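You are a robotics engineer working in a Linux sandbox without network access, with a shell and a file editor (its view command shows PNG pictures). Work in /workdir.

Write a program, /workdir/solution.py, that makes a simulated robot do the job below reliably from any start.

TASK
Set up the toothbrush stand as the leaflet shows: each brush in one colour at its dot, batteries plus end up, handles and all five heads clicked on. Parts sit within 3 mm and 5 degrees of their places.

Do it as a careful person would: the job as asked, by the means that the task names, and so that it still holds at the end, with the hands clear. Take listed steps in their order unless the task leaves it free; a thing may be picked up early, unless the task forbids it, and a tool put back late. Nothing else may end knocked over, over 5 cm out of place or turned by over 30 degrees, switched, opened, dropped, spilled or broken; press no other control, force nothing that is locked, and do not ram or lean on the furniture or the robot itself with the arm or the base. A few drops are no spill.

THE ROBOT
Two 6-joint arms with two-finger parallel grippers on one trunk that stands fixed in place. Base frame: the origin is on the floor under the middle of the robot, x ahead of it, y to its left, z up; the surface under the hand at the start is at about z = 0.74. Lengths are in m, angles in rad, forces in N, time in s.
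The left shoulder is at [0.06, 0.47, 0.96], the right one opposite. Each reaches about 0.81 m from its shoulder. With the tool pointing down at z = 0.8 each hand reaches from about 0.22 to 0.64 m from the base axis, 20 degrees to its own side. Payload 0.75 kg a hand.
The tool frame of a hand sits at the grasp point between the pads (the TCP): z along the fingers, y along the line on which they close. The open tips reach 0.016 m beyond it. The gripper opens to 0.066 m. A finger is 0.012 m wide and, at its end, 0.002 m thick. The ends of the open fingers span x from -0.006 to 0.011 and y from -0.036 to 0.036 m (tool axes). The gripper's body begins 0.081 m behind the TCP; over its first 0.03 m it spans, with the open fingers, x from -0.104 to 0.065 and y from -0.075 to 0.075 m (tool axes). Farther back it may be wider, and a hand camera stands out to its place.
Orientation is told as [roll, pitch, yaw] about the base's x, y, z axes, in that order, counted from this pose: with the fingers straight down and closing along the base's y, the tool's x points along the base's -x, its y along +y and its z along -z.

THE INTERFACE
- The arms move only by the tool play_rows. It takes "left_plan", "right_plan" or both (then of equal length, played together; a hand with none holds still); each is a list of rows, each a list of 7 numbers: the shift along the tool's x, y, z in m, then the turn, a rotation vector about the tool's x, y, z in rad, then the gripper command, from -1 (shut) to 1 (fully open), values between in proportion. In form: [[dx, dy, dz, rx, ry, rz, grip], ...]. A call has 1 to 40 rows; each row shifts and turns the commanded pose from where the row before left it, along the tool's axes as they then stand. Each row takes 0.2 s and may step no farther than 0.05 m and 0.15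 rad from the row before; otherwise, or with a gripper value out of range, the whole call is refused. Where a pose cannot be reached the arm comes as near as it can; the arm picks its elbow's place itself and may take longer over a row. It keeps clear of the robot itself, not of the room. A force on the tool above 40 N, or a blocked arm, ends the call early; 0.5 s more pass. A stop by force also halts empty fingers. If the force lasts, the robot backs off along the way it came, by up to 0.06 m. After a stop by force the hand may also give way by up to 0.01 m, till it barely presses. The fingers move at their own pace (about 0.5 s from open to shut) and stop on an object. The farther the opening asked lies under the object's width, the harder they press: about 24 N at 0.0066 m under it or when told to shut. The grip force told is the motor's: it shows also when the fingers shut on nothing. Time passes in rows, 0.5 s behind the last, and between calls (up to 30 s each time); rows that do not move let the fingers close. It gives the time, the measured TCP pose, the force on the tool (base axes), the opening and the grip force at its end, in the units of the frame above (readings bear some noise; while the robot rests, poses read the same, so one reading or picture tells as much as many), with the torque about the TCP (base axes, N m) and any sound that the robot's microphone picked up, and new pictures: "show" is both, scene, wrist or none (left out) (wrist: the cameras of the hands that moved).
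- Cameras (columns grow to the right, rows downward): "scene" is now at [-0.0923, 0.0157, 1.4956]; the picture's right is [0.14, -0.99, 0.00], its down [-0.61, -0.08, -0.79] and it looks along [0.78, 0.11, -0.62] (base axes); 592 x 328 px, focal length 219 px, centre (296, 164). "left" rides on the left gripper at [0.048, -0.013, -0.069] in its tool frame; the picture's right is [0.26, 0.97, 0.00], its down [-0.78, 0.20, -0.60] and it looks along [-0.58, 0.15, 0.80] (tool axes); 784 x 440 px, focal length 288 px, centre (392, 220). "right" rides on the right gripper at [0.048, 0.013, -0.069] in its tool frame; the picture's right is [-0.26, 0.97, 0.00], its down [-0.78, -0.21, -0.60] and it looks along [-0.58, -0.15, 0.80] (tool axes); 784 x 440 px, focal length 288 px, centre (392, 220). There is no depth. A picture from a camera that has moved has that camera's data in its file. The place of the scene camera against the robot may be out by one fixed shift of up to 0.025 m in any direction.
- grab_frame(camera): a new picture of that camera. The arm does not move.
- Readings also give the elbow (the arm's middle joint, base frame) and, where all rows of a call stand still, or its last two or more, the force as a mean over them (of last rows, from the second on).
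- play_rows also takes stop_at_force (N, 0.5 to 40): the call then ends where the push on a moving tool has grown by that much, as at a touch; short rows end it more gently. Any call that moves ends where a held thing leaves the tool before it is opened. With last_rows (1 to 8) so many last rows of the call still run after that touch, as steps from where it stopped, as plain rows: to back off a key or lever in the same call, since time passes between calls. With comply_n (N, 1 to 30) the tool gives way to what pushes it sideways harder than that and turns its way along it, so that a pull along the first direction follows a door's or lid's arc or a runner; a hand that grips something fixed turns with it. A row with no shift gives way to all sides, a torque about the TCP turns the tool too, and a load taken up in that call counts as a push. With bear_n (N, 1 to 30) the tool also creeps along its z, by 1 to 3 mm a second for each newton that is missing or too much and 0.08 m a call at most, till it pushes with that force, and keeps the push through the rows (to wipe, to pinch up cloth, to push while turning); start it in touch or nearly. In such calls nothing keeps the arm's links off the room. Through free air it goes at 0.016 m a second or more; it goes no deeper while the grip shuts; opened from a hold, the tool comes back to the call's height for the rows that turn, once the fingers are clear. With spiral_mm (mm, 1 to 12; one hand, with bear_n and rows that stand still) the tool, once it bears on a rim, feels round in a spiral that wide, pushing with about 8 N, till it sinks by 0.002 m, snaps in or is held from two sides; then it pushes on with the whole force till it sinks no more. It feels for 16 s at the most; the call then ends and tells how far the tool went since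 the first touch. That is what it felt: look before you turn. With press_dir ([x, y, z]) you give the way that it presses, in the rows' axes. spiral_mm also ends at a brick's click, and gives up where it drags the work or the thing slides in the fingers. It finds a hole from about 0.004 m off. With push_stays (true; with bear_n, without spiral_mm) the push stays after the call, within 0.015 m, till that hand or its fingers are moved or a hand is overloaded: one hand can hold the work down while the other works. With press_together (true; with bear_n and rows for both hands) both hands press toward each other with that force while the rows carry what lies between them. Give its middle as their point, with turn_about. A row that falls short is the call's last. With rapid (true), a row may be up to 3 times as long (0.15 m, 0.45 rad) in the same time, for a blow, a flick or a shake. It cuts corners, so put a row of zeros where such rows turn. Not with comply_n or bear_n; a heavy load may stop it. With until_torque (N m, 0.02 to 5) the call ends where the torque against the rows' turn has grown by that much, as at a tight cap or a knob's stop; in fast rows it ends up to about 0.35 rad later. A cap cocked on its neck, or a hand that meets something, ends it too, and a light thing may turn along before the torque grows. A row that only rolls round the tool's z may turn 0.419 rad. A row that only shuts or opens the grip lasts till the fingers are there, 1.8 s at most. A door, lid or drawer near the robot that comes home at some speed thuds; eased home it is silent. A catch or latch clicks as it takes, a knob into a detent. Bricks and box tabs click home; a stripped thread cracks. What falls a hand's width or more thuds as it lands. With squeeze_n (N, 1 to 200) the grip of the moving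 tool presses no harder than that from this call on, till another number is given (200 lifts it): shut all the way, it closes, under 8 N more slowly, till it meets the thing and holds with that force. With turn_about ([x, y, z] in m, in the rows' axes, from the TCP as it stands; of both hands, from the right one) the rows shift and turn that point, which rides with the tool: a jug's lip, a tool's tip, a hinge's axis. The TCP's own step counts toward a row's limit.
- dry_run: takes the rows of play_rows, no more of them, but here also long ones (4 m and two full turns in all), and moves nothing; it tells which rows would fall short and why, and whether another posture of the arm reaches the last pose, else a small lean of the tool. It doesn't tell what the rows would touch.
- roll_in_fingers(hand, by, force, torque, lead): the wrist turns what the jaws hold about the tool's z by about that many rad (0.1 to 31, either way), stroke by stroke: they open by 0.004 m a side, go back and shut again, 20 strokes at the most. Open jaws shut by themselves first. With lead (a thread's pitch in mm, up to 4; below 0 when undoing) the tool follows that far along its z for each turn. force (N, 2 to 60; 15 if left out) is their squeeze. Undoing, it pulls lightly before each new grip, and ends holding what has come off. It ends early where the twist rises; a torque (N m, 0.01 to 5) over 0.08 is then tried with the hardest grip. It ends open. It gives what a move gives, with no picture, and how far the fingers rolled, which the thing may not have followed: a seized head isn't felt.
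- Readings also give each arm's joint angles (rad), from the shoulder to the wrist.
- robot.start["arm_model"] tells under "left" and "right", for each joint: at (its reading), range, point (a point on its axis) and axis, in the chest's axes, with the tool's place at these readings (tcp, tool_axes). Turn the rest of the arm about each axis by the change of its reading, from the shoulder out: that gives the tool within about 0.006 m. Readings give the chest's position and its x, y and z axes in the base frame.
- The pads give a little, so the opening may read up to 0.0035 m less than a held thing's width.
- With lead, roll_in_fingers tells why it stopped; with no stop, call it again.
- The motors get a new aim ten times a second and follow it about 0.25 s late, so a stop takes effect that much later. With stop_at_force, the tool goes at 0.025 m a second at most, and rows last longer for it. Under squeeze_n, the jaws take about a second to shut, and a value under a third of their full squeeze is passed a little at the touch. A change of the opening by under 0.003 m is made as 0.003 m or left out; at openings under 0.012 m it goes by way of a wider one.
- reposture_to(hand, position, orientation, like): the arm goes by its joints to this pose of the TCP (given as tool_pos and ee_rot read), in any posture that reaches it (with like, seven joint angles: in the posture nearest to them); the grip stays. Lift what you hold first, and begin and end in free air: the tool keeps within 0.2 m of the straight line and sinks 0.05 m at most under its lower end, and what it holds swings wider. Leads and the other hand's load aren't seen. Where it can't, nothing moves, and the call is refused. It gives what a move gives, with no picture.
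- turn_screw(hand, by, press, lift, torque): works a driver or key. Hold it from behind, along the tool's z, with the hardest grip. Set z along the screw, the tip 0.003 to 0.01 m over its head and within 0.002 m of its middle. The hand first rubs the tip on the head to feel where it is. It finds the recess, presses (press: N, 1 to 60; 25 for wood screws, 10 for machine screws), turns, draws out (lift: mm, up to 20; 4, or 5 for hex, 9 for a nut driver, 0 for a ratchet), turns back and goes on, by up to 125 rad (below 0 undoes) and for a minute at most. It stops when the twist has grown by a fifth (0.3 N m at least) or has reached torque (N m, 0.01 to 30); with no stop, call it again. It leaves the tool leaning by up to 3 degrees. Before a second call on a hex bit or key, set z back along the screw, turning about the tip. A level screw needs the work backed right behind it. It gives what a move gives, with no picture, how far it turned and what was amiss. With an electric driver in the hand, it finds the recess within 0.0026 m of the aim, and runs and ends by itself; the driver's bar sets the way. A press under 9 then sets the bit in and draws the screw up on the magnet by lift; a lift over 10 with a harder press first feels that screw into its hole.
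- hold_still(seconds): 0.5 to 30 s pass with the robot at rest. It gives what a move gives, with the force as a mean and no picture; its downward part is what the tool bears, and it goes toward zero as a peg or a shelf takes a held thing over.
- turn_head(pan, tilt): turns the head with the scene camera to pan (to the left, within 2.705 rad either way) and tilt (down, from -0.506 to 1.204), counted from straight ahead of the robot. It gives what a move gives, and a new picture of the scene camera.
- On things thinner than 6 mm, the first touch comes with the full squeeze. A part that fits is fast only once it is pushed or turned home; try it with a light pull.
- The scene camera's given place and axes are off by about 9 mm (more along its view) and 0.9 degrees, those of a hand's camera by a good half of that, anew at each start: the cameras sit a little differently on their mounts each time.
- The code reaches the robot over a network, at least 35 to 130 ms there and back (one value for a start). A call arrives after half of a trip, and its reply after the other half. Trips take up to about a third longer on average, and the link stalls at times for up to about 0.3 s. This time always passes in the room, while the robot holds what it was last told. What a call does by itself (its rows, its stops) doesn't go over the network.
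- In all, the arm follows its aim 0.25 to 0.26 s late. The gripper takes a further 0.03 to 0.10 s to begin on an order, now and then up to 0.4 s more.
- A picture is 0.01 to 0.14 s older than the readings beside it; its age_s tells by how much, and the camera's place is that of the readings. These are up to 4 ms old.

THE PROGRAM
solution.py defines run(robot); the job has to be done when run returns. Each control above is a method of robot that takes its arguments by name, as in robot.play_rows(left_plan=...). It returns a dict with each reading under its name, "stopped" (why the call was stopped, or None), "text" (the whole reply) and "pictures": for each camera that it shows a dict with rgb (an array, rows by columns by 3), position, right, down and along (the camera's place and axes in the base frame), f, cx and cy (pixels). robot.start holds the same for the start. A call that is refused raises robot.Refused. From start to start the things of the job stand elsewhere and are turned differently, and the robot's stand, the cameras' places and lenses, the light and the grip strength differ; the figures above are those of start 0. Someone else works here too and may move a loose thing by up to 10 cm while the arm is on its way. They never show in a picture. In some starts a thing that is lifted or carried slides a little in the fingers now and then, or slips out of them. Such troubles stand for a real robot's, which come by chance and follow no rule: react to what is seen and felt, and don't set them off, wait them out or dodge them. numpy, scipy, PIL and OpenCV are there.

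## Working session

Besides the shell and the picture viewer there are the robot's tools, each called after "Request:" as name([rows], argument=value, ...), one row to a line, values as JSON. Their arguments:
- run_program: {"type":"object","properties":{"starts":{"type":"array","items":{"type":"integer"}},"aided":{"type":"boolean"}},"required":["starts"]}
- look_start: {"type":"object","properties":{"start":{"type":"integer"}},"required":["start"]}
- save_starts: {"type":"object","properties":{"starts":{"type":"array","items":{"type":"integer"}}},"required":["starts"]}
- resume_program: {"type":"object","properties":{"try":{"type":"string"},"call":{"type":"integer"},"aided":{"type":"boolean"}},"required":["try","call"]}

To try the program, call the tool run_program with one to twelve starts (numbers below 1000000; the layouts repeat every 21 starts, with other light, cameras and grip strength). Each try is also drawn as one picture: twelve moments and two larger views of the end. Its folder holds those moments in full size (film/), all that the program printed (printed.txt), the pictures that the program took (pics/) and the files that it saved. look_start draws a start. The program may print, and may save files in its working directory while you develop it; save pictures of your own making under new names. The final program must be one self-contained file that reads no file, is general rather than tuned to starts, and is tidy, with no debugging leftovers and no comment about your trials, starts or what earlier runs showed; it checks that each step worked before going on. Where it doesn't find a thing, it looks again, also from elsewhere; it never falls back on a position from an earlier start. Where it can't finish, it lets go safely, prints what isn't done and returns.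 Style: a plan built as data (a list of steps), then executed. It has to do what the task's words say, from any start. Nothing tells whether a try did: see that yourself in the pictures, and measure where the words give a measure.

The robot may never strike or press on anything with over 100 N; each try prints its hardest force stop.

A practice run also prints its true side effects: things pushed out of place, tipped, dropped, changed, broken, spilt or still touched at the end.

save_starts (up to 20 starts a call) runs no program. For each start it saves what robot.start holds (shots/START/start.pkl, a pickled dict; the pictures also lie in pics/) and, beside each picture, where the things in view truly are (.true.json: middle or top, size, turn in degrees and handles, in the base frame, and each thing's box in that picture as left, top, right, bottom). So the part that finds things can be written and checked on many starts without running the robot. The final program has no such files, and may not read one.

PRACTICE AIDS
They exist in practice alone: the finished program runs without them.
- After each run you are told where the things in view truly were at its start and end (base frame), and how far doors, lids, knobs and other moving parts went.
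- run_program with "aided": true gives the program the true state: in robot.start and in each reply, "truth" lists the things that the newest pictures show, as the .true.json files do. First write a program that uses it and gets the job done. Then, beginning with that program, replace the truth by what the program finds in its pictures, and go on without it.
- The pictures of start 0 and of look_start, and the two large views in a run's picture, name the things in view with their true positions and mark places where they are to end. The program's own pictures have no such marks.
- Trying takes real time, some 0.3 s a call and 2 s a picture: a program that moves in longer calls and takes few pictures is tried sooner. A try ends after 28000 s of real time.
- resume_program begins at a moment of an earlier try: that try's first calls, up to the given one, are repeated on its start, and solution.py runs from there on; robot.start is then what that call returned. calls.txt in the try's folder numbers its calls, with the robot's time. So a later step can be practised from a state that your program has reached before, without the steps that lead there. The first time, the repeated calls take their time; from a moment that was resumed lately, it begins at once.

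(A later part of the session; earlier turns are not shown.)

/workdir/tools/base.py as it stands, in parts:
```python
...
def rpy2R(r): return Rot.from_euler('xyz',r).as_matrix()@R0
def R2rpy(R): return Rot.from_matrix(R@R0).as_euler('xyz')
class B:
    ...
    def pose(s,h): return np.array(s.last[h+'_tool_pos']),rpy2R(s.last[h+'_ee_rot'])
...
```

View /workdir/view/a.png

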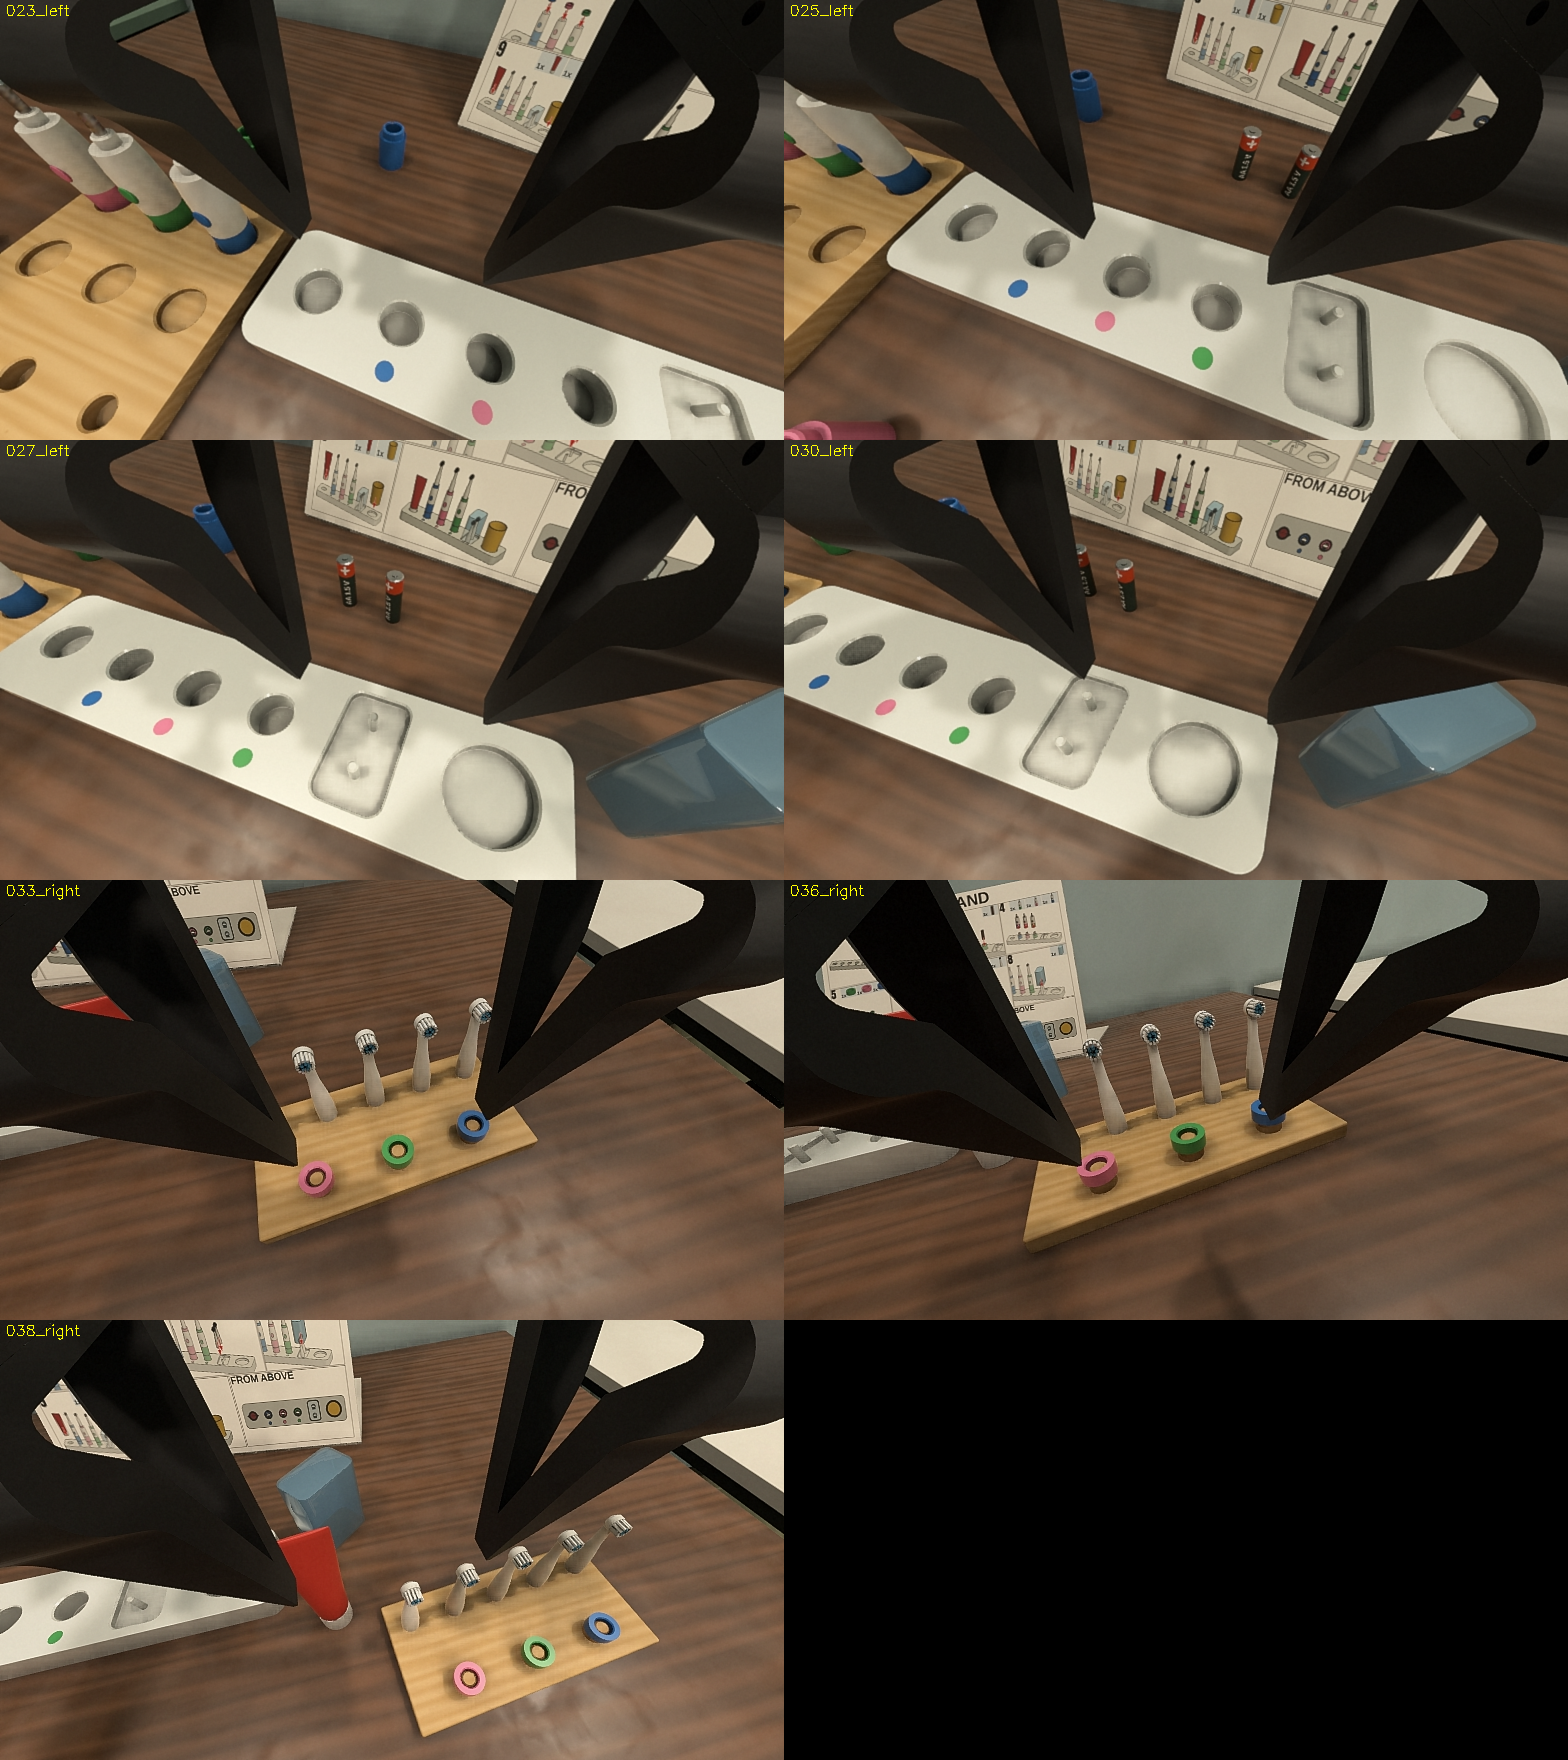

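```bash
cd /workdir; python3 -c "
import numpy,scipy,cv2,PIL;print(numpy.__version__,scipy.__version__,cv2.__version__,PIL.__version__)"; python3 -c "import matplotlib" ; python3 -c "import numba"; python3 -c "import torch"; which gcc g++ cc; cat > tools/kin.py <<'E'
import numpy as np
from scipy.spatial.transform import Rotation as Rot
J=[0,1,3,4,5,6]
def rod(a,t):
    K=np.array([[0,-a[2],a[1]],[a[2],0,-a[0]],[-a[1],a[0],0]]);return np.eye(3)+np.sin(t)*K+(1-np.cos(t))*K@K
class Arm:
    def __init__(s,start,h):
        m=start['arm_model'][h];c=np.array(start['chest position'])
        s.at=np.array(m['at'])[J];s.pt=np.array(m['point'])[J]+c;s.ax=np.array(m['axis'])[J];s.ax/=np.linalg.norm(s.ax,axis=1)[:,None]
        s.tcp=np.array(m['tcp'])+c;s.R=Rot.from_matrix(np.array(m['tool_axes']).T).as_matrix()
    def fk(s,q,full=False):
        R=np.eye(3);t=np.zeros(3);P=[];A=[];Rs=[]
        for i in range(6):
            P.append(R@s.pt[i]+t);A.append(R@s.ax[i])
            r=rod(s.ax[i],q[i]-s.at[i]);t=t+R@(s.pt[i]-r@s.pt[i]);R=R@r;Rs.append(R)
        p=R@s.tcp+t;Rt=R@s.R
        return (p,Rt,np.array(P),np.array(A)) if full else (p,Rt)
    def jac(s,q):
        p,R,P,A=s.fk(q,True);return p,R,np.vstack([np.cross(A,p-P).T,A.T])
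    def ik(s,p1,R1,q):
        q=np.array(q,float)
        for i in range(50):
            p,R,Jm=s.jac(q);e=np.r_[p1-p,Rot.from_matrix(R1@R.T).as_rotvec()]
            if np.abs(e).max()<1e-7:break
            d=np.linalg.solve(Jm.T@Jm+1e-6*np.eye(6),Jm.T@e);q+=d/max(1,np.abs(d).max()/0.3)
        return q
E
python3 - <<'E'
import sys;sys.path.insert(0,'/workdir/tools')
from kin import *;from base import *
np.set_printoptions(precision=4,suppress=True,linewidth=150)
st=pickle.load(open('shots/2/start.pkl','rb'));L=pickle.load(open('runs/004_start2/log.pkl','rb'))
for h in ['left','right']:
    a=Arm(st,h);p,R,P,A=a.fk(np.zeros(6),True);print(p,'\n',R,'\n',P,'\n',A)
for n,c,r,l in L:
    a=Arm(st,c);p,R=a.fk(np.array(l[c+'_joint angles'])[J]);Rm=rpy2R(l[c+'_ee_rot']);pm=np.array(l[c+'_tool_pos'])
    pic=r['pictures'][c];Rc=np.array([pic['right'],pic['down'],pic['along']]).T
    print(c,(p-pm)*1e3,np.degrees(Rot.from_matrix(R@Rm.T).as_rotvec()),Rm.T@(pic['position']-pm),Rot.from_matrix(Rm.T@Rc).as_rotvec(),pic['f'])
print(r.keys(),l.keys())
for s in range(6):
    st=pickle.load(open(f'shots/{s}/start.pkl','rb'))
    for c in ['left','right']:
        Rm=rpy2R(st[c+'_ee_rot']);pm=np.array(st[c+'_tool_pos']);pic=st['pictures'][c];Rc=np.array([pic['right'],pic['down'],pic['along']]).T
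        print(s,c,Rm.T@(pic['position']-pm),Rot.from_matrix(Rm.T@Rc).as_rotvec(),pic['f'],pic['cx'],pic['cy'],st['pictures']['scene']['f'],st['pictures']['scene']['position'])
E
grep -o '"name": "pink battery case"[^}]*' shots/3/pics/000_scene.true.json
```

```text
2.3.5 1.16.1 4.12.0 12.3.0
[0.1196 0.4699 1.7597] 
 [[ 1.      0.0009 -0.0006]
 [-0.0009  1.      0.    ]
 [ 0.0006 -0.      1.    ]] 
 [[0.06   0.4699 0.9119]
 [0.06   0.4699 0.9599]
 [0.1196 0.4699 1.2599]
 [0.1197 0.4699 1.4599]
 [0.1196 0.4698 1.5599]
 [0.1196 0.4699 1.6647]] 
 [[ 0.      0.     -1.    ]
 [ 0.      1.      0.    ]
 [ 0.      1.     -0.    ]
 [-0.      0.0001 -1.    ]
 [ 0.0001  1.      0.    ]
 [-0.0001 -0.     -1.    ]]
[ 0.1195 -0.4702  1.7597] 
 [[ 1.     -0.0008 -0.0008]
 [ 0.0008  1.      0.    ]
 [ 0.0008 -0.      1.    ]] 
 [[ 0.06   -0.4701  0.9118]
 [ 0.06   -0.4701  0.9599]
 [ 0.1195 -0.4701  1.2599]
 [ 0.1196 -0.4701  1.4599]
 [ 0.1195 -0.4702  1.5599]
 [ 0.1195 -0.4701  1.6647]] 
 [[ 0.      0.      1.    ]
 [-0.      1.      0.    ]
 [-0.      1.      0.    ]
 [-0.0001 -0.      1.    ]
 [ 0.      1.      0.    ]
 [-0.      0.      1.    ]]
left [-0.1579 -0.5781  0.1497] [-0.0312 -0.0315 -0.0433] [ 0.048  -0.0127 -0.0699] [-0.5434 -0.4205  1.2657] 287.8
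left [-0.2632 -0.2673 -0.1097] [ 0.0264 -0.0087 -0.0439] [ 0.0477 -0.0125 -0.0696] [-0.5425 -0.425   1.2699] 287.8
left [ 0.273  -0.1717  0.774 ] [ 0.0192 -0.0971  0.0627] [ 0.0471 -0.0135 -0.0693] [-0.5433 -0.4187  1.2546] 287.8
left [-0.1444 -0.5492  0.0898] [ 0.0877 -0.0358 -0.0569] [ 0.0471 -0.0126 -0.0699] [-0.5444 -0.4188  1.266 ] 287.8
left [-0.2547 -0.6875 -1.1513] [ 0.0832  0.1214 -0.0078] [ 0.0471 -0.013  -0.0698] [-0.5444 -0.4176  1.2628] 287.8
left [ 0.1672 -0.5669  0.7924] [ 0.0035 -0.049  -0.0004] [ 0.0475 -0.0124 -0.0696] [-0.5431 -0.4185  1.2661] 287.8
left [-0.2193 -0.2675 -0.6205] [0.0014 0.1161 0.1074] [ 0.048  -0.0132 -0.0706] [-0.5418 -0.4179  1.2663] 287.8
left [ 0.1117 -0.2672 -0.7924] [ 0.0159  0.0168 -0.0392] [ 0.0486 -0.0136 -0.0702] [-0.5405 -0.4169  1.2583] 287.8
left [-0.1486  0.263  -0.1616] [ 0.0448  0.0979 -0.0079] [ 0.048  -0.0125 -0.0693] [-0.5434 -0.4182  1.2665] 287.8
left [ 0.278  -0.2467  0.175 ] [-0.0206 -0.1218  0.0277] [ 0.048  -0.0129 -0.0696] [-0.5441 -0.4189  1.2642] 287.8
left [-0.245   0.2562 -0.3777] [0.0166 0.0888 0.0316] [ 0.0478 -0.0128 -0.0702] [-0.5438 -0.4187  1.2643] 287.8
left [-0.4773 -0.0192 -0.7303] [0.0416 0.1031 0.0111] [ 0.0481 -0.0123 -0.0696] [-0.5443 -0.4179  1.2646] 287.8
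right [-0.0145 -0.233   0.1241] [-0.0175 -0.0479 -0.0308] [ 0.0469  0.0137 -0.0695] [-0.4497 -0.5836  1.7605] 287.8
right [0.4201 0.0424 0.2627] [ 0.0383 -0.0843 -0.0859] [ 0.0471  0.0133 -0.0692] [-0.4498 -0.5858  1.7597] 287.8
right [ 0.3406 -0.1407 -0.0786] [ 0.0228 -0.0977 -0.0743] [ 0.0473  0.014  -0.0707] [-0.4448 -0.5769  1.7589] 287.8
dict_keys(['stopped', 'text', 'taken', 'truth', 'pictures']) dict_keys(['stopped', 'text', 't', 'left_tool_pos', 'left_ee_rot', 'left_wrist_force', 'left_wrist_torque', 'left_opening', 'left_finger_force', 'left_joint angles', 'left_elbow', 'right_tool_pos', 'right_ee_rot', 'right_wrist_force', 'right_wrist_torque', 'right_opening', 'right_finger_force', 'right_joint angles', 'right_elbow', "right joints allow a turn about the tool's z of", 'chest position', 'chest axes', 'head pan, tilt', 'truth', 'pictures'])
0 left [ 0.0474 -0.0122 -0.0697] [-0.5433 -0.4173  1.2654] 287.8 392.0 220.0 218.9 [-0.0923  0.0157  1.4956]
0 right [ 0.0478  0.0119 -0.07  ] [-0.4479 -0.58    1.7603] 287.8 392.0 220.0 218.9 [-0.0923  0.0157  1.4956]
1 left [ 0.0481 -0.0128 -0.0697] [-0.5447 -0.4206  1.2648] 287.8 392.0 220.0 245.8 [-0.1072  0.0013  1.4713]
1 right [ 0.0473  0.0132 -0.0699] [-0.4489 -0.5835  1.7604] 287.8 392.0 220.0 245.8 [-0.1072  0.0013  1.4713]
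2 left [ 0.0482 -0.013  -0.0697] [-0.5438 -0.4181  1.2643] 287.8 392.0 220.0 204.9 [-0.1154  0.037   1.4702]
2 right [ 0.0471  0.0129 -0.0698] [-0.447  -0.5816  1.7599] 287.8 392.0 220.0 204.9 [-0.1154  0.037   1.4702]
3 left [ 0.0478 -0.0131 -0.0698] [-0.545  -0.421   1.2629] 287.8 392.0 220.0 240.2 [-0.1013 -0.0258  1.4836]
3 right [ 0.0484  0.0132 -0.0698] [-0.4499 -0.5841  1.7581] 287.8 392.0 220.0 240.2 [-0.1013 -0.0258  1.4836]
4 left [ 0.0476 -0.0122 -0.0696] [-0.5442 -0.4197  1.2622] 287.8 392.0 220.0 240.7 [-0.1056  0.027   1.4779]
4 right [ 0.0474  0.012  -0.0694] [-0.4491 -0.5831  1.7573] 287.8 392.0 220.0 240.7 [-0.1056  0.027   1.4779]
5 left [ 0.0481 -0.0131 -0.0698] [-0.5424 -0.4165  1.2639] 287.8 392.0 220.0 267.7 [-0.0951 -0.0039  1.4885]
5 right [ 0.0476  0.0134 -0.0694] [-0.4476 -0.5828  1.7578] 287.8 392.0 220.0 267.7 [-0.0951 -0.0039  1.4885]
"name": "pink battery case", "centre": [0.472, 0.4, 0.753], "size": [0.026, 0.026, 0.044], "yaw": -7.0, "tilt": 90, "foot_top_z": [0.737, 0.77], "box": [131, 214, 148, 222]Traceback (most recent call last):
  File "<string>", line 1, in <module>
    import matplotlib
ModuleNotFoundError: No module named 'matplotlib'
Traceback (most recent call last):
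  File "<string>", line 1, in <module>
    import numba
ModuleNotFoundError: No module named 'numba'
Traceback (most recent call last):
  File "<string>", line 1, in <module>
    import torch
ModuleNotFoundError: No module named 'torch'
which: no gcc in (/usr/local/sbin:/usr/local/bin:/usr/sbin:/usr/bin:/sbin:/bin)
which: no g++ in (/usr/local/sbin:/usr/local/bin:/usr/sbin:/usr/bin:/sbin:/bin)
which: no cc in (/usr/local/sbin:/usr/local/bin:/usr/sbin:/usr/bin:/sbin:/bin)
```

```bash
cd /workdir; cat tools/base.py tools/kin.py > solution.py; cat >> solution.py <<'E'
def run(robot):
    np.set_printoptions(precision=2,suppress=True,linewidth=170)
    b=B(robot);h='left';a=Arm(robot.start,h);log=[]
    def rep(tag,p,R):
        l=b.last;q=np.array(l[h+'_joint angles'])[J];pm,Rm=b.pose(h)
        qm=a.ik(pm,Rm,q);qc=a.ik(p,R,q)
        print(tag,'dp',(pm-p)*1e3,'dq mrad',(qm-qc)*1e3,'F',l[h+'_wrist_force'],l['t'],l['stopped'] or '')
        log.append((tag,p.copy(),R.copy(),{k:v for k,v in l.items() if k not in('pictures','truth')}))
    for p,R in [(np.array([0.45,0.35,0.95]),rpy2R([0,0,0])),(np.array([0.6,0.15,0.93]),rpy2R([0,-0.5,-0.5]))]:
        b.last=robot.reposture_to(hand=h,position=list(p),orientation=list(R2rpy(R)));rep('repo',p,R)
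        print(b.last['text'][-300:])
        def step(d,n=1,hold=0):
            nonlocal p
            d=np.array(d)*1e-3
            b.last=robot.play_rows(left_plan=[[*(R.T@d/n),0,0,0,1]]*n+[[0,0,0,0,0,0,1]]*hold);p=p+d;rep(str(d*1e3),p,R)
        step([0,0,0]);step([0,0,0])
        b.last=robot.hold_still(seconds=2);rep('hold',p,R)
        for d in [[0,0,2]]*7+[[0,0,-2]]*9+[[2,0,0]]*4+[[-2,0,0]]*5+[[0,2,0]]*4+[[0,-2,0]]*5: step(d)
        for d in [[0,0,30],[0,0,-30],[0,30,0],[0,-30,0]]:
            step(d); step([0,0,0]); step(d,6)
    pickle.dump(log,open('log.pkl','wb'))
E
```

```text
(no output)
```

Request:
run_program(starts=[2])

```text
start 2: the program ran to its end; ended at 92 s after 100 calls; force stops 0; side effects: none; picture: runs/005_start2/film.png
truly, at the start (base frame, m): toothbrush stand middle [0.533, 0.236, 0.759], turned -91.0 degrees; blue battery case middle [0.7, 0.397, 0.762], turned 162.0 degrees; battery middle [0.487, 0.656, 0.765], turned 27.0 degrees; blue marker ring middle [0.392, -0.198, 0.764], turned 93.0 degrees; pink battery case middle [0.416, 0.373, 0.762], turned 43.0 degrees; battery middle [0.666, 0.232, 0.765], turned -161.0 degrees; pink marker ring middle [0.386, -0.086, 0.764], turned 93.0 degrees; battery middle [0.66, 0.186, 0.765], turned -25.0 degrees; green marker ring middle [0.389, -0.142, 0.764], turned 93.0 degrees; dust hood middle [0.569, -0.011, 0.782], turned -142.0 degrees; rinsing cup middle [0.325, 0.229, 0.781], turned -55.0 degrees; toothpaste tube middle [0.47, 0.002, 0.801], turned 95.0 degrees; blue brush handle middle [0.557, 0.473, 0.8], turned -89.0 degrees; pink brush handle middle [0.556, 0.585, 0.8], turned -89.0 degrees; green brush handle middle [0.556, 0.529, 0.8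], turned -89.0 degrees; brush head middle [0.439, -0.059, 0.788], turned -87.0 degrees
truly, at the end (base frame, m): toothbrush stand middle [0.533, 0.236, 0.759], turned -91.0 degrees; blue battery case middle [0.7, 0.397, 0.762], turned 162.0 degrees; battery middle [0.487, 0.656, 0.765], turned 27.0 degrees; blue marker ring middle [0.392, -0.198, 0.764], turned 93.0 degrees; pink battery case middle [0.416, 0.373, 0.762], turned 43.0 degrees; battery middle [0.666, 0.232, 0.765], turned -161.0 degrees; pink marker ring middle [0.386, -0.086, 0.764], turned 93.0 degrees; battery middle [0.66, 0.186, 0.765], turned -25.0 degrees; green marker ring middle [0.389, -0.142, 0.764], turned 93.0 degrees; dust hood middle [0.569, -0.011, 0.782], turned -142.0 degrees; rinsing cup middle [0.325, 0.229, 0.781], turned -55.0 degrees; toothpaste tube middle [0.47, 0.002, 0.801], turned 95.0 degrees; blue brush handle middle [0.557, 0.473, 0.8], turned -89.0 degrees; pink brush handle middle [0.556, 0.585, 0.8], turned -89.0 degrees; green brush handle middle [0.556, 0.529, 0.8], turned -89.0 degrees; brush head middle [0.439, -0.059, 0.788], turned -87.0 degrees
.6, 0.7] 69.9 
[-2.  0.  0.] dp [ -1.2   3.2 -23. ] dq mrad [-3.3  36.79 -2.1  -0.21  8.36  0.51] F [6.5, -4.5, 0.5] 70.7 
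[-2.  0.  0.] dp [ -1.5   3.6 -25.8] dq mrad [-3.89 39.46  1.89  0.85  4.65 -1.42] F [7.9, -4.7, -0.9] 71.5 
[0. 2. 0.] dp [ -2.3   2.  -25.4] dq mrad [-0.53 39.7   0.23 -1.18  6.16  2.79] F [7.7, -5.2, -0.7] 72.3 
[0. 2. 0.] dp [ -3.3   1.  -25.9] dq mrad [ 1.91 38.78  3.76 -2.23  3.58  4.73] F [7.9, -4.7, 0.3] 73.1 
[0. 2. 0.] dp [ -3.4   1.1 -25.2] dq mrad [ 1.87 37.59  3.68 -2.37  4.85  4.71] F [7.7, -4.5, -0.7] 73.9 
[0. 2. 0.] dp [ -3.4   0.3 -25. ] dq mrad [ 3.2  39.07  0.43 -3.28  6.64  6.4 ] F [7.0, -4.6, 0.7] 74.7 
[ 0. -2.  0.] dp [ -3.3   2.5 -25.6] dq mrad [-0.82 35.41  9.01  0.23  1.59 -1.1 ] F [2.8, -1.4, -2.4] 75.4 
[ 0. -2.  0.] dp [ -3.4   4.  -24.4] dq mrad [-2.65 29.49 16.16 -0.4  -1.6   0.43] F [-1.7, -0.1, -1.7] 76.2 
[ 0. -2.  0.] dp [ -3.4   3.5 -22. ] dq mrad [-1.63 24.94 17.62 -1.67 -3.46  3.07] F [-2.6, 0.9, -1.6] 77.0 
[ 0. -2.  0.] dp [ -3.2   3.2 -19.4] dq mrad [-1.3  21.82 15.23 -1.8  -0.93  3.39] F [-3.5, 1.5, -1.3] 77.8 
[ 0. -2.  0.] dp [ -3.1   3.5 -18. ] dq mrad [-1.83 17.55 19.35 -1.68 -4.79  2.9 ] F [-4.6, 1.8, -1.8] 78.6 
[ 0.  0. 30.] dp [ -3.2   3.6 -29.8] dq mrad [-1.67 34.45 22.41 -2.34 -4.69  4.61] F [-0.1, -0.4, -2.4] 79.4 
[0. 0. 0.] dp [ -3.2   3.6 -29.3] dq mrad [-1.67 34.13 21.32 -2.31 -3.27  4.56] F [0.4, 0.4, -2.6] 80.2 
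[ 0.  0. 30.] dp [ -1.5   2.7 -31.8] dq mrad [-1.9  37.03 23.92 -2.08 -7.79  4.19] F [0.0, -0.4, -3.9] 82.0 
[  0.   0. -30.] dp [ -1.6   1.9 -21. ] dq mrad [-0.83 29.32  5.89 -1.57  3.92  3.55] F [6.7, -2.6, -0.7] 82.8 
[0. 0. 0.] dp [ -1.7   1.6 -21.4] dq mrad [-0.26 29.86  6.25 -1.89  3.02  4.27] F [5.6, -3.8, 1.4] 83.6 
[  0.   0. -30.] dp [-1.1  0.8 -7.4] dq mrad [-0.31 12.12 -2.53  0.72  8.4   0.37] F [1.6, -0.5, 2.0] 85.4 
[ 0. 30.  0.] dp [ -0.2   3.4 -23.2] dq mrad [-3.67 41.31 -7.89 -4.36 10.57  3.1 ] F [7.4, -3.0, 0.1] 86.2 
[0. 0. 0.] dp [ -0.7   3.4 -23.3] dq mrad [-3.26 39.72 -4.69 -4.44  8.96  5.32] F [7.5, -4.1, -1.4] 87.0 
[ 0. 30.  0.] dp [ -2.5   0.  -22.4] dq mrad [ 2.69 38.44 -3.41 -3.89  7.83  6.87] F [6.8, -3.6, 0.4] 88.8 
[  0. -30.   0.] dp [ -5.3  -1.4 -10.9] dq mrad [ 5.99  7.78 16.54  0.75 -2.32  2.12] F [-5.7, 2.7, -0.7] 89.5 
[0. 0. 0.] dp [ -4.8  -1.1 -10.9] dq mrad [ 5.79  8.89 14.56 -1.8  -1.45  3.64] F [-5.6, 2.6, 0.7] 90.3 
[  0. -30.   0.] dp [ -2.9   3.7 -10.7] dq mrad [-2.94  4.83 20.62  1.04 -3.47 -0.04] F [-6.4, 3.8, -1.1] 92.1
```

```bash
cd /workdir; grep -E '^(\[|repo|hold)' runs/005_start2/printed.txt | head -68 | sed 's/  */ /g'
```

```text
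repo dp [-0.7 0.8 -1.6] dq mrad [-2.09 1.76 3.09 1.54 -0.08 -0.56] F [1.0, -0.1, 2.5] 1.2 
[0. 0. 0.] dp [-0.7 0.8 -2.2] dq mrad [-2.09 2.37 4.33 1.54 -1.92 -0.57] F [1.1, -0.6, 1.7] 2.0 
[0. 0. 0.] dp [-0.8 0.8 -2.4] dq mrad [-2.02 2.27 5.17 1.54 -2.66 -0.5 ] F [0.3, -0.8, 2.3] 2.8 
hold dp [-0.9 0.8 -3. ] dq mrad [-2.24 3.78 5.12 2.16 -2.21 -0.9 ] F [0.4, -0.5, 1.4] 5.4 
[0. 0. 2.] dp [-1. 0.8 -5.1] dq mrad [-2.16 5.55 9.94 2.14 -8.79 -2.82] F [-1.3, 0.4, -0.8] 6.2 
[0. 0. 2.] dp [-2.2 1.2 -7.2] dq mrad [ -2.02 6.99 15.25 1.66 -10.18 -2.54] F [-2.0, 1.7, -1.1] 7.0 
[0. 0. 2.] dp [-3.2 1.7 -7.7] dq mrad [-2.07 8.66 14.67 0.79 -3.7 -2.35] F [-2.3, 1.1, -0.9] 7.8 
[0. 0. 2.] dp [-3.4 1.5 -9.3] dq mrad [-2.03 12.11 15.37 2.01 -4.02 -2.68] F [-2.6, 1.4, -1.1] 8.6 
[0. 0. 2.] dp [-3.2 1.4 -9.5] dq mrad [-1.94 12.83 15.01 2.01 -4.38 -2.57] F [-3.3, 1.3, -1.8] 9.3 
[0. 0. 2.] dp [ -3.6 1.5 -11. ] dq mrad [-1.38 15. 17.17 0.94 -5.26 -1.74] F [-1.9, 0.9, -1.3] 10.1 
[0. 0. 2.] dp [ -3. 1.3 -11. ] dq mrad [-1.34 16.79 14.58 0.94 -4.46 -1.69] F [-1.5, 0.2, -2.2] 10.9 
[ 0. 0. -2.] dp [-2.9 1.3 -8.8] dq mrad [-1.41 15.17 9.26 0.94 2.48 -1.76] F [-1.2, 0.7, -0.7] 11.8 
[ 0. 0. -2.] dp [-2.4 1. -6.8] dq mrad [-1.57 12.98 5.37 2.01 5.11 -2.19] F [1.4, -0.4, 1.3] 12.6 
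[ 0. 0. -2.] dp [-1.6 1. -5.2] dq mrad [-1.76 10.14 3.77 1.18 3.51 -2.12] F [1.9, -1.0, 1.5] 13.4 
[ 0. 0. -2.] dp [-1.4 1. -4.5] dq mrad [-1.76 9.55 2.18 0.88 4.75 -2.04] F [2.2, -1.4, 1.6] 14.2 
[ 0. 0. -2.] dp [-1.5 0.9 -3.2] dq mrad [-1.17 6.92 1.37 0.28 6.26 -1.27] F [1.9, 0.0, 1.1] 15.0 
[ 0. 0. -2.] dp [-1.5 0.9 -2.6] dq mrad [-1.96 5.41 1.43 1.96 6.18 -2.55] F [1.0, 0.1, 2.2] 15.8 
[ 0. 0. -2.] dp [-1.1 0.9 -1.7] dq mrad [-1.67 3.34 1.21 0.75 4.64 -1.91] F [0.8, -0.4, 2.7] 16.6 
[ 0. 0. -2.] dp [-0.6 0.7 -1.4] dq mrad [-1.56 4.74 -1.84 0.75 6.3 -1.8 ] F [0.7, 0.4, 1.5] 17.4 
[ 0. 0. -2.] dp [-1.1 0.7 -1.5] dq mrad [-1.2 3.37 0.47 0.76 5.35 -1.45] F [0.8, -1.2, 2.3] 18.2 
[2. 0. 0.] dp [-3.3 0.7 -4. ] dq mrad [ 0.59 2.78 10.13 0.29 1.64 0.47] F [-1.6, 0.5, 0.6] 19.0 
[2. 0. 0.] dp [-5.1 0.7 -6. ] dq mrad [ 1.16 2.52 17.6 1.81 -0.77 0.54] F [-4.2, 0.3, -1.4] 19.8 
[2. 0. 0.] dp [-3.6 -0.1 -6. ] dq mrad [ 2.36 5.86 12.66 0.89 -2.05 2.05] F [-3.8, 0.3, -0.9] 20.5 
[2. 0. 0.] dp [-4.3 0.2 -5.9] dq mrad [ 2.15 3.34 15.94 0.86 -2.81 1.85] F [-4.8, 1.1, -1.0] 21.3 
[-2. 0. 0.] dp [-2. 0.1 -6. ] dq mrad [ 0.78 10.44 5.97 0.86 0.06 0.48] F [-1.3, -0.2, -0.6] 22.1 
[-2. 0. 0.] dp [ 0. 0.1 -6.1] dq mrad [-0.63 16.54 -2.51 0.86 2.43 -0.93] F [1.7, -0.3, 0.5] 22.9 
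[-2. 0. 0.] dp [-0.1 0.7 -8.1] dq mrad [-2.48 22.25 -3.57 1.98 4.78 -3.16] F [3.6, -1.1, 0.3] 23.7 
[-2. 0. 0.] dp [ 0.3 1.1 -10. ] dq mrad [-3.49 28.54 -5.79 1.5 6.08 -4.07] F [5.1, -1.5, 0.7] 24.5 
[-2. 0. 0.] dp [ -0.6 1.6 -11.2] dq mrad [-4.65 29.19 -2.21 2.8 5.67 -3.67] F [5.5, -0.9, -0.5] 25.3 
[0. 2. 0.] dp [ -1.1 0. -11.5] dq mrad [-0.49 29.52 -1.56 2.72 4.7 -1.49] F [4.9, -2.0, -0.8] 26.0 
[0. 2. 0.] dp [ -1.2 -0.1 -11.9] dq mrad [-0.12 29.78 -0.47 2.57 3.36 -1.08] F [5.5, -1.8, -1.3] 26.8 
[0. 2. 0.] dp [ -1.2 -0.1 -12.1] dq mrad [-0.06 30.03 -0.06 2.41 2.71 -0.97] F [5.4, -1.4, 1.1] 27.6 
[0. 2. 0.] dp [ -1.1 -0.4 -11.3] dq mrad [ 0.91 28.49 -0.65 1.7 2.93 0.25] F [5.8, -1.4, -0.1] 28.4 
[ 0. -2. 0.] dp [ -1.1 1.6 -11.3] dq mrad [-3.84 26.76 1.81 1.69 2.2 -4.5 ] F [4.6, -1.2, 1.1] 29.2 
[ 0. -2. 0.] dp [ -1.6 2.5 -11.4] dq mrad [-5.65 24.57 5.29 1.79 0.9 -6.35] F [2.1, -0.5, 0.1] 30.0 
[ 0. -2. 0.] dp [ -2.1 2.5 -11.2] dq mrad [-5.34 22.82 7.08 1.95 0.86 -6.09] F [0.8, -0.2, -1.1] 30.8 
[ 0. -2. 0.] dp [ -2.7 2.5 -11.1] dq mrad [-4.98 20.88 9.49 2.18 0.37 -3.8 ] F [1.3, -0.2, -0.8] 31.6 
[ 0. -2. 0.] dp [ -3.5 1.9 -10.9] dq mrad [-3.03 18.8 11.76 2.4 0.17 -1.92] F [0.0, 0.6, -1.3] 32.4 
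[ 0. 0. 30.] dp [ -2.8 1. -16.7] dq mrad [ -1.24 27.38 19.39 1.98 -10.69 0.1 ] F [0.9, -0.8, -3.4] 33.2 
[0. 0. 0.] dp [ -3. 1.1 -15.1] dq mrad [-1.47 25.88 16.03 2.28 -4.86 -0.2 ] F [0.1, 0.1, -2.1] 34.0 
[ 0. 0. 30.] dp [ -1.9 0.7 -15.3] dq mrad [-1.17 27.22 14.52 1.89 -2.49 0.35] F [-0.3, -0.5, -2.6] 35.7 
[ 0. 0. -30.] dp [-2.1 0.7 -4.8] dq mrad [-1.32 10.25 2.29 2.55 8.69 0.06] F [2.8, -1.0, 1.6] 36.5 
[0. 0. 0.] dp [-2.4 0.8 -5.4] dq mrad [-1.34 9.71 5.11 2.55 6.41 0.03] F [2.0, -0.7, 1.0] 37.3 
[ 0. 0. -30.] dp [-1.2 0.5 -2.5] dq mrad [-0.68 4.3 2.66 0.84 2.22 1.04] F [1.0, -0.5, 2.1] 39.1 
[ 0. 30. 0.] dp [ -1.3 0.7 -11.7] dq mrad [-2.15 27.98 2.04 2.5 1.3 1.93] F [5.7, -0.5, 0.0] 39.9 
[0. 0. 0.] dp [ -1.5 0.7 -11.6] dq mrad [-2. 27.27 2.7 2.44 1.35 0.09] F [5.3, -1.8, 0.4] 40.8 
[ 0. 30. 0.] dp [ -1.8 -0.3 -11.9] dq mrad [ 0.99 27.44 4.1 1.02 -0.3 0.58] F [5.3, -0.3, -0.5] 42.6 
[ 0. -30. 0.] dp [ -5.5 2. -10. ] dq mrad [-2.7 9.45 22.36 2.03 -5.57 -7.45] F [-2.0, 0.8, -0.3] 43.4 
[0. 0. 0.] dp [-5.1 2. -9.6] dq mrad [-2.61 8.37 22.41 1.35 -7.46 -6.12] F [-2.5, 0.8, 0.1] 44.1 
[ 0. -30. 0.] dp [-3.9 2.8 -6.3] dq mrad [-5.13 2.45 18.79 2.96 -5.37 -6.11] F [-4.4, 1.0, -0.2] 45.9 
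repo dp [ -4.9 1.9 -10.9] dq mrad [ 0.81 7.24 14.11 2.64 9.57 3.09] F [-4.7, 2.6, 1.1] 47.4 
[0. 0. 0.] dp [ -3.8 2.1 -11. ] dq mrad [ 0.07 9.56 10.86 0.88 8.57 0.8 ] F [-4.5, 3.7, -0.5] 48.2 
[0. 0. 0.] dp [ -3.7 2. -10.9] dq mrad [ 0.16 8.7 12.69 0.68 5.61 1.03] F [-4.5, 2.7, -0.5] 49.0 
hold dp [ -3.4 1.8 -10.8] dq mrad [ 0.19 10.15 9.74 0.69 7.11 1.02] F [-4.7, 3.4, 0.1] 51.6 
[0. 0. 2.] dp [ -3.3 1.8 -12.8] dq mrad [ 0.13 10.55 16.4 0.46 -1.95 1.24] F [-4.6, 3.0, -1.0] 52.4 
[0. 0. 2.] dp [ -3. 1.8 -13.6] dq mrad [-0.19 13.41 13.3 0.77 0.28 0.76] F [-6.0, 3.4, -1.5] 53.2 
[0. 0. 2.] dp [ -2.8 1.9 -14.2] dq mrad [-0.55 14.16 13.97 0.95 -1.15 0.37] F [-4.9, 3.2, -1.5] 54.0 
[0. 0. 2.] dp [ -3.2 2.1 -16.3] dq mrad [ 0.24 15.05 18.84 -1.97 -4.79 2.94] F [-4.2, 3.6, -0.9] 54.8 
[0. 0. 2.] dp [ -2.4 1.4 -14. ] dq mrad [-0.3 16.14 9.69 1.4 1.13 -0.6 ] F [-4.9, 2.4, -1.9] 55.6 
[0. 0. 2.] dp [ -2.8 1.7 -15.8] dq mrad [ 0.48 17.23 12.88 -1.95 -0. 3.04] F [-3.0, 2.5, -1.6] 56.4 
[0. 0. 2.] dp [ -2.1 1.2 -15.1] dq mrad [ 0.25 19.51 6.71 -0.58 2.83 1.95] F [-3.8, 3.3, -0.9] 57.2 
[ 0. 0. -2.] dp [ -2. 1.2 -13. ] dq mrad [ 0.15 18.69 1.1 -0.41 9.25 1.64] F [-1.7, 1.3, -0.8] 58.0 
[ 0. 0. -2.] dp [ -1.7 0.9 -10.8] dq mrad [ 0.77 16.35 -0.87 -2.17 9.64 3.14] F [-0.5, -0.1, 0.5] 58.9 
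[ 0. 0. -2.] dp [-0.8 0.6 -9.1] dq mrad [-0.32 17.17 -7.15 0.81 11.97 0.32] F [3.0, -0.8, 1.4] 59.6 
[ 0. 0. -2.] dp [-0.9 0.6 -7.8] dq mrad [-0.19 14.58 -6.25 0.65 11.66 0.49] F [2.5, -1.2, 0.5] 60.4 
[ 0. 0. -2.] dp [-1.6 1.1 -9.1] dq mrad [-0.32 11.88 3. 0.61 5.11 0.52] F [1.9, -1.5, 1.1] 61.2 
[ 0. 0. -2.] dp [-1.5 0.8 -8.3] dq mrad [ 0.06 12.44 -0.71 0.45 8.27 0.9 ] F [2.1, -1.2, 1.8] 62.0 
[ 0. 0. -2.] dp [-1.7 1. -7.8] dq mrad [-0.06 10.99 0.22 0.54 8.79 0.72] F [2.4, -0.6, 2.2] 62.8 
```

```bash
cd /workdir; python3 - <<'E'
import sys;sys.path.insert(0,'/workdir/tools')
from kin import *;from base import *
np.set_printoptions(precision=1,suppress=True,linewidth=150)
st=pickle.load(open('shots/2/start.pkl','rb'));L=pickle.load(open('runs/005_start2/log.pkl','rb'))
a=Arm(st,'left');q0=np.array(L[0][3]['left_joint angles'])[J]
for tag,p,R,l in L[:42]:
    q=np.array(l['left_joint angles'])[J];qm=a.ik(np.array(l['left_tool_pos']),rpy2R(l['left_ee_rot']),q);qc=a.ik(p,R,q)
    print(tag.ljust(16),'cmd',(qc-q0)*1e3,'q',np.round((q-q0)*1e3).astype(int),'ik-q',(qm-q)*1e3, np.array(l['left_elbow'])*1e3-a.fk(q,True)[2][2]*1e3)
E
```

```text
repo             cmd [ 1.  -1.3 -4.4 -1.8  0.9 -0.8] q [0 0 0 0 0 0] ik-q [-1.   0.4 -1.3 -0.2  0.9 -1.4] [-0.  -0.  -0.4]
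[0. 0. 0.]       cmd [ 1.  -1.3 -4.4 -1.8  0.9 -0.8] q [ 0  2  0  0 -2 -1] ik-q [-1.  -0.9 -0.1 -0.2  1.  -0.4] [-0.6  0.1 -0.1]
[0. 0. 0.]       cmd [ 1.  -1.3 -4.4 -1.8  0.9 -0.8] q [ 0  2  2  0 -2 -1] ik-q [-1.  -1.  -1.3 -0.2  0.3 -0.3] [0.4 0.2 0.1]
hold             cmd [ 1.  -1.3 -4.4 -1.8  0.9 -0.8] q [ 0  2  2  0 -2 -1] ik-q [-1.2  0.5 -1.3  0.4  0.7 -0.7] [0.4 0.2 0.1]
[0. 0. 2.]       cmd [ 1.  -3.3 -8.6 -1.8  7.1 -0.8] q [ 0  2  2  0 -2 -1] ik-q [-1.1  0.3 -0.7  0.4  0.3 -2.6] [0.4 0.2 0.1]
[0. 0. 2.]       cmd [  1.   -5.2 -12.9  -1.8  13.2  -0.8] q [ 0  2  2  0  3 -1] ik-q [-1.  -0.2  0.4 -0.1  0.1 -2.3] [0.4 0.2 0.1]
[0. 0. 2.]       cmd [  1.   -7.1 -17.1  -1.8  19.4  -0.8] q [ 0  2 -2  0 15 -1] ik-q [-1.  -0.4 -0.5 -1.   0.7 -2.2] [0.4 0.2 0.1]
[0. 0. 2.]       cmd [  1.   -8.9 -21.4  -1.8  25.6  -0.8] q [ 0  2 -4  0 21 -1] ik-q [-1.   1.2 -2.1  0.2  0.6 -2.5] [0.4 0.2 0.1]
[0. 0. 2.]       cmd [  1.  -10.8 -25.8  -1.8  31.8  -0.8] q [  0   2 -11   0  28  -1] ik-q [-0.9  0.1  0.2  0.2 -0.6 -2.4] [0.4 0.2 0.1]
[0. 0. 2.]       cmd [  1.  -12.5 -30.2  -1.8  38.   -0.8] q [  0   2 -12   0  31  -1] ik-q [-0.3  0.5 -1.1 -0.8  1.7 -1.5] [0.4 0.2 0.1]
[0. 0. 2.]       cmd [  1.  -14.3 -34.7  -1.8  44.2  -0.8] q [  0   2 -19   0  40  -1] ik-q [-0.3  0.5 -1.1 -0.8 -0.3 -1.5] [0.4 0.2 0.1]
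[ 0.  0. -2.]    cmd [  1.  -12.5 -30.2  -1.8  38.   -0.8] q [  0   2 -19   0  40  -1] ik-q [-0.4  0.6 -2.  -0.8  0.4 -1.6] [0.4 0.2 0.1]
[ 0.  0. -2.]    cmd [  1.  -10.8 -25.8  -1.8  31.8  -0.8] q [  0   2 -19   0  35  -1] ik-q [-0.5  0.2 -1.5  0.2  1.9 -2. ] [0.4 0.2 0.1]
[ 0.  0. -2.]    cmd [  1.   -8.9 -21.5  -1.8  25.6  -0.8] q [  0   2 -18   0  29  -1] ik-q [-0.7 -0.8  0.3 -0.6  0.1 -1.9] [0.4 0.2 0.1]
[ 0.  0. -2.]    cmd [  1.   -7.1 -17.1  -1.8  19.4  -0.8] q [  0   2 -14   0  24  -1] ik-q [-0.7  0.4 -0.9 -0.9  0.2 -1.8] [0.4 0.2 0.1]
[ 0.  0. -2.]    cmd [  1.   -5.2 -12.9  -1.8  13.2  -0.8] q [  0   2 -11   0  19  -1] ik-q [-0.1 -0.3 -0.5 -1.5  0.5 -1.1] [0.4 0.2 0.1]
[ 0.  0. -2.]    cmd [ 1.  -3.3 -8.6 -1.8  7.1 -0.8] q [ 0  2 -7  0 12 -1] ik-q [-0.9  0.1 -0.2  0.2  1.3 -2.4] [0.4 0.2 0.1]
[ 0.  0. -2.]    cmd [ 1.  -1.3 -4.4 -1.8  0.9 -0.8] q [ 0  2 -4  0  5 -1] ik-q [-0.6  0.   0.8 -1.   0.6 -1.7] [0.4 0.2 0.1]
[ 0.  0. -2.]    cmd [ 1.   0.7 -0.3 -1.8 -5.2 -0.8] q [ 0  6  0  0  0 -1] ik-q [-0.5 -0.6 -2.1 -1.   1.1 -1.6] [-0.6  0.6  0.6]
[ 0.  0. -2.]    cmd [  1.    2.7   3.8  -1.8 -11.3  -0.8] q [ 0  6  5  0 -7 -1] ik-q [-0.2  0.1 -0.7 -1.   1.  -1.3] [0.2 0.7 0.5]
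[2. 0. 0.]       cmd [-0.4  8.7 -4.8 -1.8 -8.7 -2.2] q [ 0 11  5  0 -7 -1] ik-q [ 0.2  0.5  0.4 -1.5 -0.1 -0.8] [-0.1 -0.   0.3]
[2. 0. 0.]       cmd [ -1.8  14.7 -13.4  -1.8  -6.1  -3.7] q [ 0 18  5  0 -7 -1] ik-q [-0.6 -0.8 -0.8  0.   0.1 -2.1] [-0.   0.5  0.2]
[2. 0. 0.]       cmd [ -3.2  20.7 -22.1  -1.8  -3.4  -5.1] q [ 0 25 -7  0 -7 -3] ik-q [-0.8  1.5 -2.4 -0.9  1.5 -0. ] [ 0.3  0.2 -0. ]
[2. 0. 0.]       cmd [ -4.6  26.7 -30.8  -1.8  -0.7  -6.5] q [ -2  30 -12   0  -6  -5] ik-q [-0.5  0.  -2.9 -0.9  2.5  0.4] [-0.2  0.4  0.7]
[-2.  0.  0.]    cmd [ -3.2  20.7 -22.1  -1.8  -3.4  -5.1] q [ -2  30 -14   0  -6  -5] ik-q [-0.4  1.1 -2.1 -0.9  2.6  0.4] [-0.2  0.3 -0.5]
[-2.  0.  0.]    cmd [ -1.8  14.7 -13.4  -1.8  -6.1  -3.7] q [ -2  30 -14   0  -6  -5] ik-q [-0.4  1.2 -1.9 -0.9  2.3  0.4] [-0.2  0.3 -0.5]
[-2.  0.  0.]    cmd [-0.4  8.7 -4.8 -1.8 -8.7 -2.2] q [-2 30 -7  0 -6 -5] ik-q [-0.9  0.9 -1.3  0.2  2.  -0.4] [-0.2  0.3 -0.5]
[-2.  0.  0.]    cmd [  1.    2.7   3.8  -1.8 -11.3  -0.8] q [-2 30  0  0 -7 -5] ik-q [-0.4  1.3 -2.  -0.3  1.7  0.1] [-0.2  0.3 -0.5]
[-2.  0.  0.]    cmd [  2.5  -3.2  12.3  -1.8 -13.9   0.6] q [-2 25 12  0 -9 -3] ik-q [-0.2  1.  -1.9  1.   0.8 -0. ] [ 0.  -0.4 -0. ]
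[0. 2. 0.]       cmd [ -2.2  -5.1  14.9  -1.8 -14.7  -4.1] q [ -2  25  15   0 -11  -5] ik-q [-0.7 -0.5 -1.6  0.9  1.  -0.6] [ 0.  -0.4 -0. ]
[0. 2. 0.]       cmd [ -6.9  -6.8  17.5  -1.8 -15.4  -8.8] q [ -6  23  17   0 -13  -8] ik-q [-1.1 -0.1  0.   0.8  0.9 -1.9] [ 0.6  0.1 -0.3]
[0. 2. 0.]       cmd [-11.7  -8.6  20.   -1.8 -16.2 -13.5] q [-11  21  19   0 -14 -14] ik-q [-0.7  0.4  0.9  0.6  0.5 -0.5] [-0.2  0.3 -0.6]
[0. 2. 0.]       cmd [-16.4 -10.3  22.5  -1.8 -16.9 -18.3] q [-16  18  22   0 -14 -17] ik-q [ 0.5  0.1 -0.2 -0.1  0.  -1. ] [ 0.2 -0.4 -0. ]
[ 0. -2.  0.]    cmd [-11.7  -8.6  20.   -1.8 -16.2 -13.5] q [-16  18  22   0 -14 -17] ik-q [ 0.5  0.1 -0.2 -0.1  0.  -1. ] [ 0.6  0.4 -0. ]
[ 0. -2.  0.]    cmd [ -6.9  -6.8  17.5  -1.8 -15.4  -8.8] q [-13  18  22   0 -14 -14] ik-q [ 0.4 -0.3  0.8  0.  -0.5 -1.2] [-0.3 -0.1  0.1]
[ 0. -2.  0.]    cmd [ -2.2  -5.1  14.9  -1.8 -14.7  -4.1] q [ -7  18  22   0 -14 -10] ik-q [-0.6 -0.2 -0.   0.2  0.2 -0.2] [-0.1  0.6  0.1]
[ 0. -2.  0.]    cmd [  2.5  -3.2  12.3  -1.8 -13.9   0.6] q [ -2  18  22   0 -14  -3] ik-q [-0.5 -0.3 -0.2  0.4  0.5 -0.2] [-0.   0.2 -0. ]
[ 0. -2.  0.]    cmd [  7.2  -1.4   9.7  -1.8 -13.1   5.3] q [  5  18  22   0 -14   4] ik-q [-0.8 -0.6 -0.6  0.6  1.1 -0.6] [ 0.5 -0.  -0. ]
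[ 0.  0. 30.]    cmd [  7.2 -28.1 -56.5  -1.8  79.8   5.4] q [  7  -1 -37   0  69   6] ik-q [-1.   0.3 -0.1  0.2  0.2 -0.5] [ 0.3 -0.2 -0.3]
[0. 0. 0.]       cmd [  7.2 -28.1 -56.5  -1.8  79.8   5.4] q [  7  -1 -40   0  75   6] ik-q [-1.3 -1.2 -0.5  0.5 -0.  -0.8] [-0.5  0.7 -0.4]
[ 0.  0. 30.]    cmd [   7.2  -46.  -133.5   -1.8  174.7    5.4] q [   7  -19 -119    0  171    6] ik-q [-1.   0.2  0.   0.1  1.2 -0.3] [ 0.1  0.1 -0.4]
[  0.   0. -30.] cmd [  7.2 -28.1 -56.5  -1.8  79.8   5.4] q [  7 -19 -53   0  87   6] ik-q [-1.1  1.1 -1.2  0.8  1.5 -0.6] [ 0.1  0.1 -0.4]
```

```bash
cd /workdir; cat > tools/crop.py <<'E'
import cv2,numpy as np,sys
# crop.py out cols scale file:x0,y0,x1,y1 ... (coordinates in the upright picture)
out,cols,sc=sys.argv[1],int(sys.argv[2]),float(sys.argv[3])
ims=[]
for a in sys.argv[4:]:
    f,b=a.split(':');x0,y0,x1,y1=map(int,b.split(','))
    im=cv2.imread(f)
    if 'scene' not in f and '/pics/' in f: im=im[::-1,::-1]
    im=cv2.resize(im[y0:y1,x0:x1],None,fx=sc,fy=sc,interpolation=cv2.INTER_CUBIC)
    cv2.putText(im,f.split('/')[-1][:-4],(5,15),0,0.5,(0,255,255),1)
    ims.append(im)
H=max(i.shape[0] for i in ims);W=max(i.shape[1] for i in ims)
ims=[cv2.copyMakeBorder(i,0,H-i.shape[0],0,W-i.shape[1],0) for i in ims]
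while len(ims)%cols: ims.append(np.zeros_like(ims[0]))
cv2.imwrite(out,np.vstack([np.hstack(ims[i:i+cols]) for i in range(0,len(ims),cols)]))
E
P=runs/004_start2/pics; python3 tools/crop.py view/a.png 2 3.5 $P/023_left.png:230,220,450,400 $P/025_left.png:390,250,610,430 $P/033_right.png:280,140,500,320 $P/036_right.png:280,140,500,320
```

```text
(no output)
```

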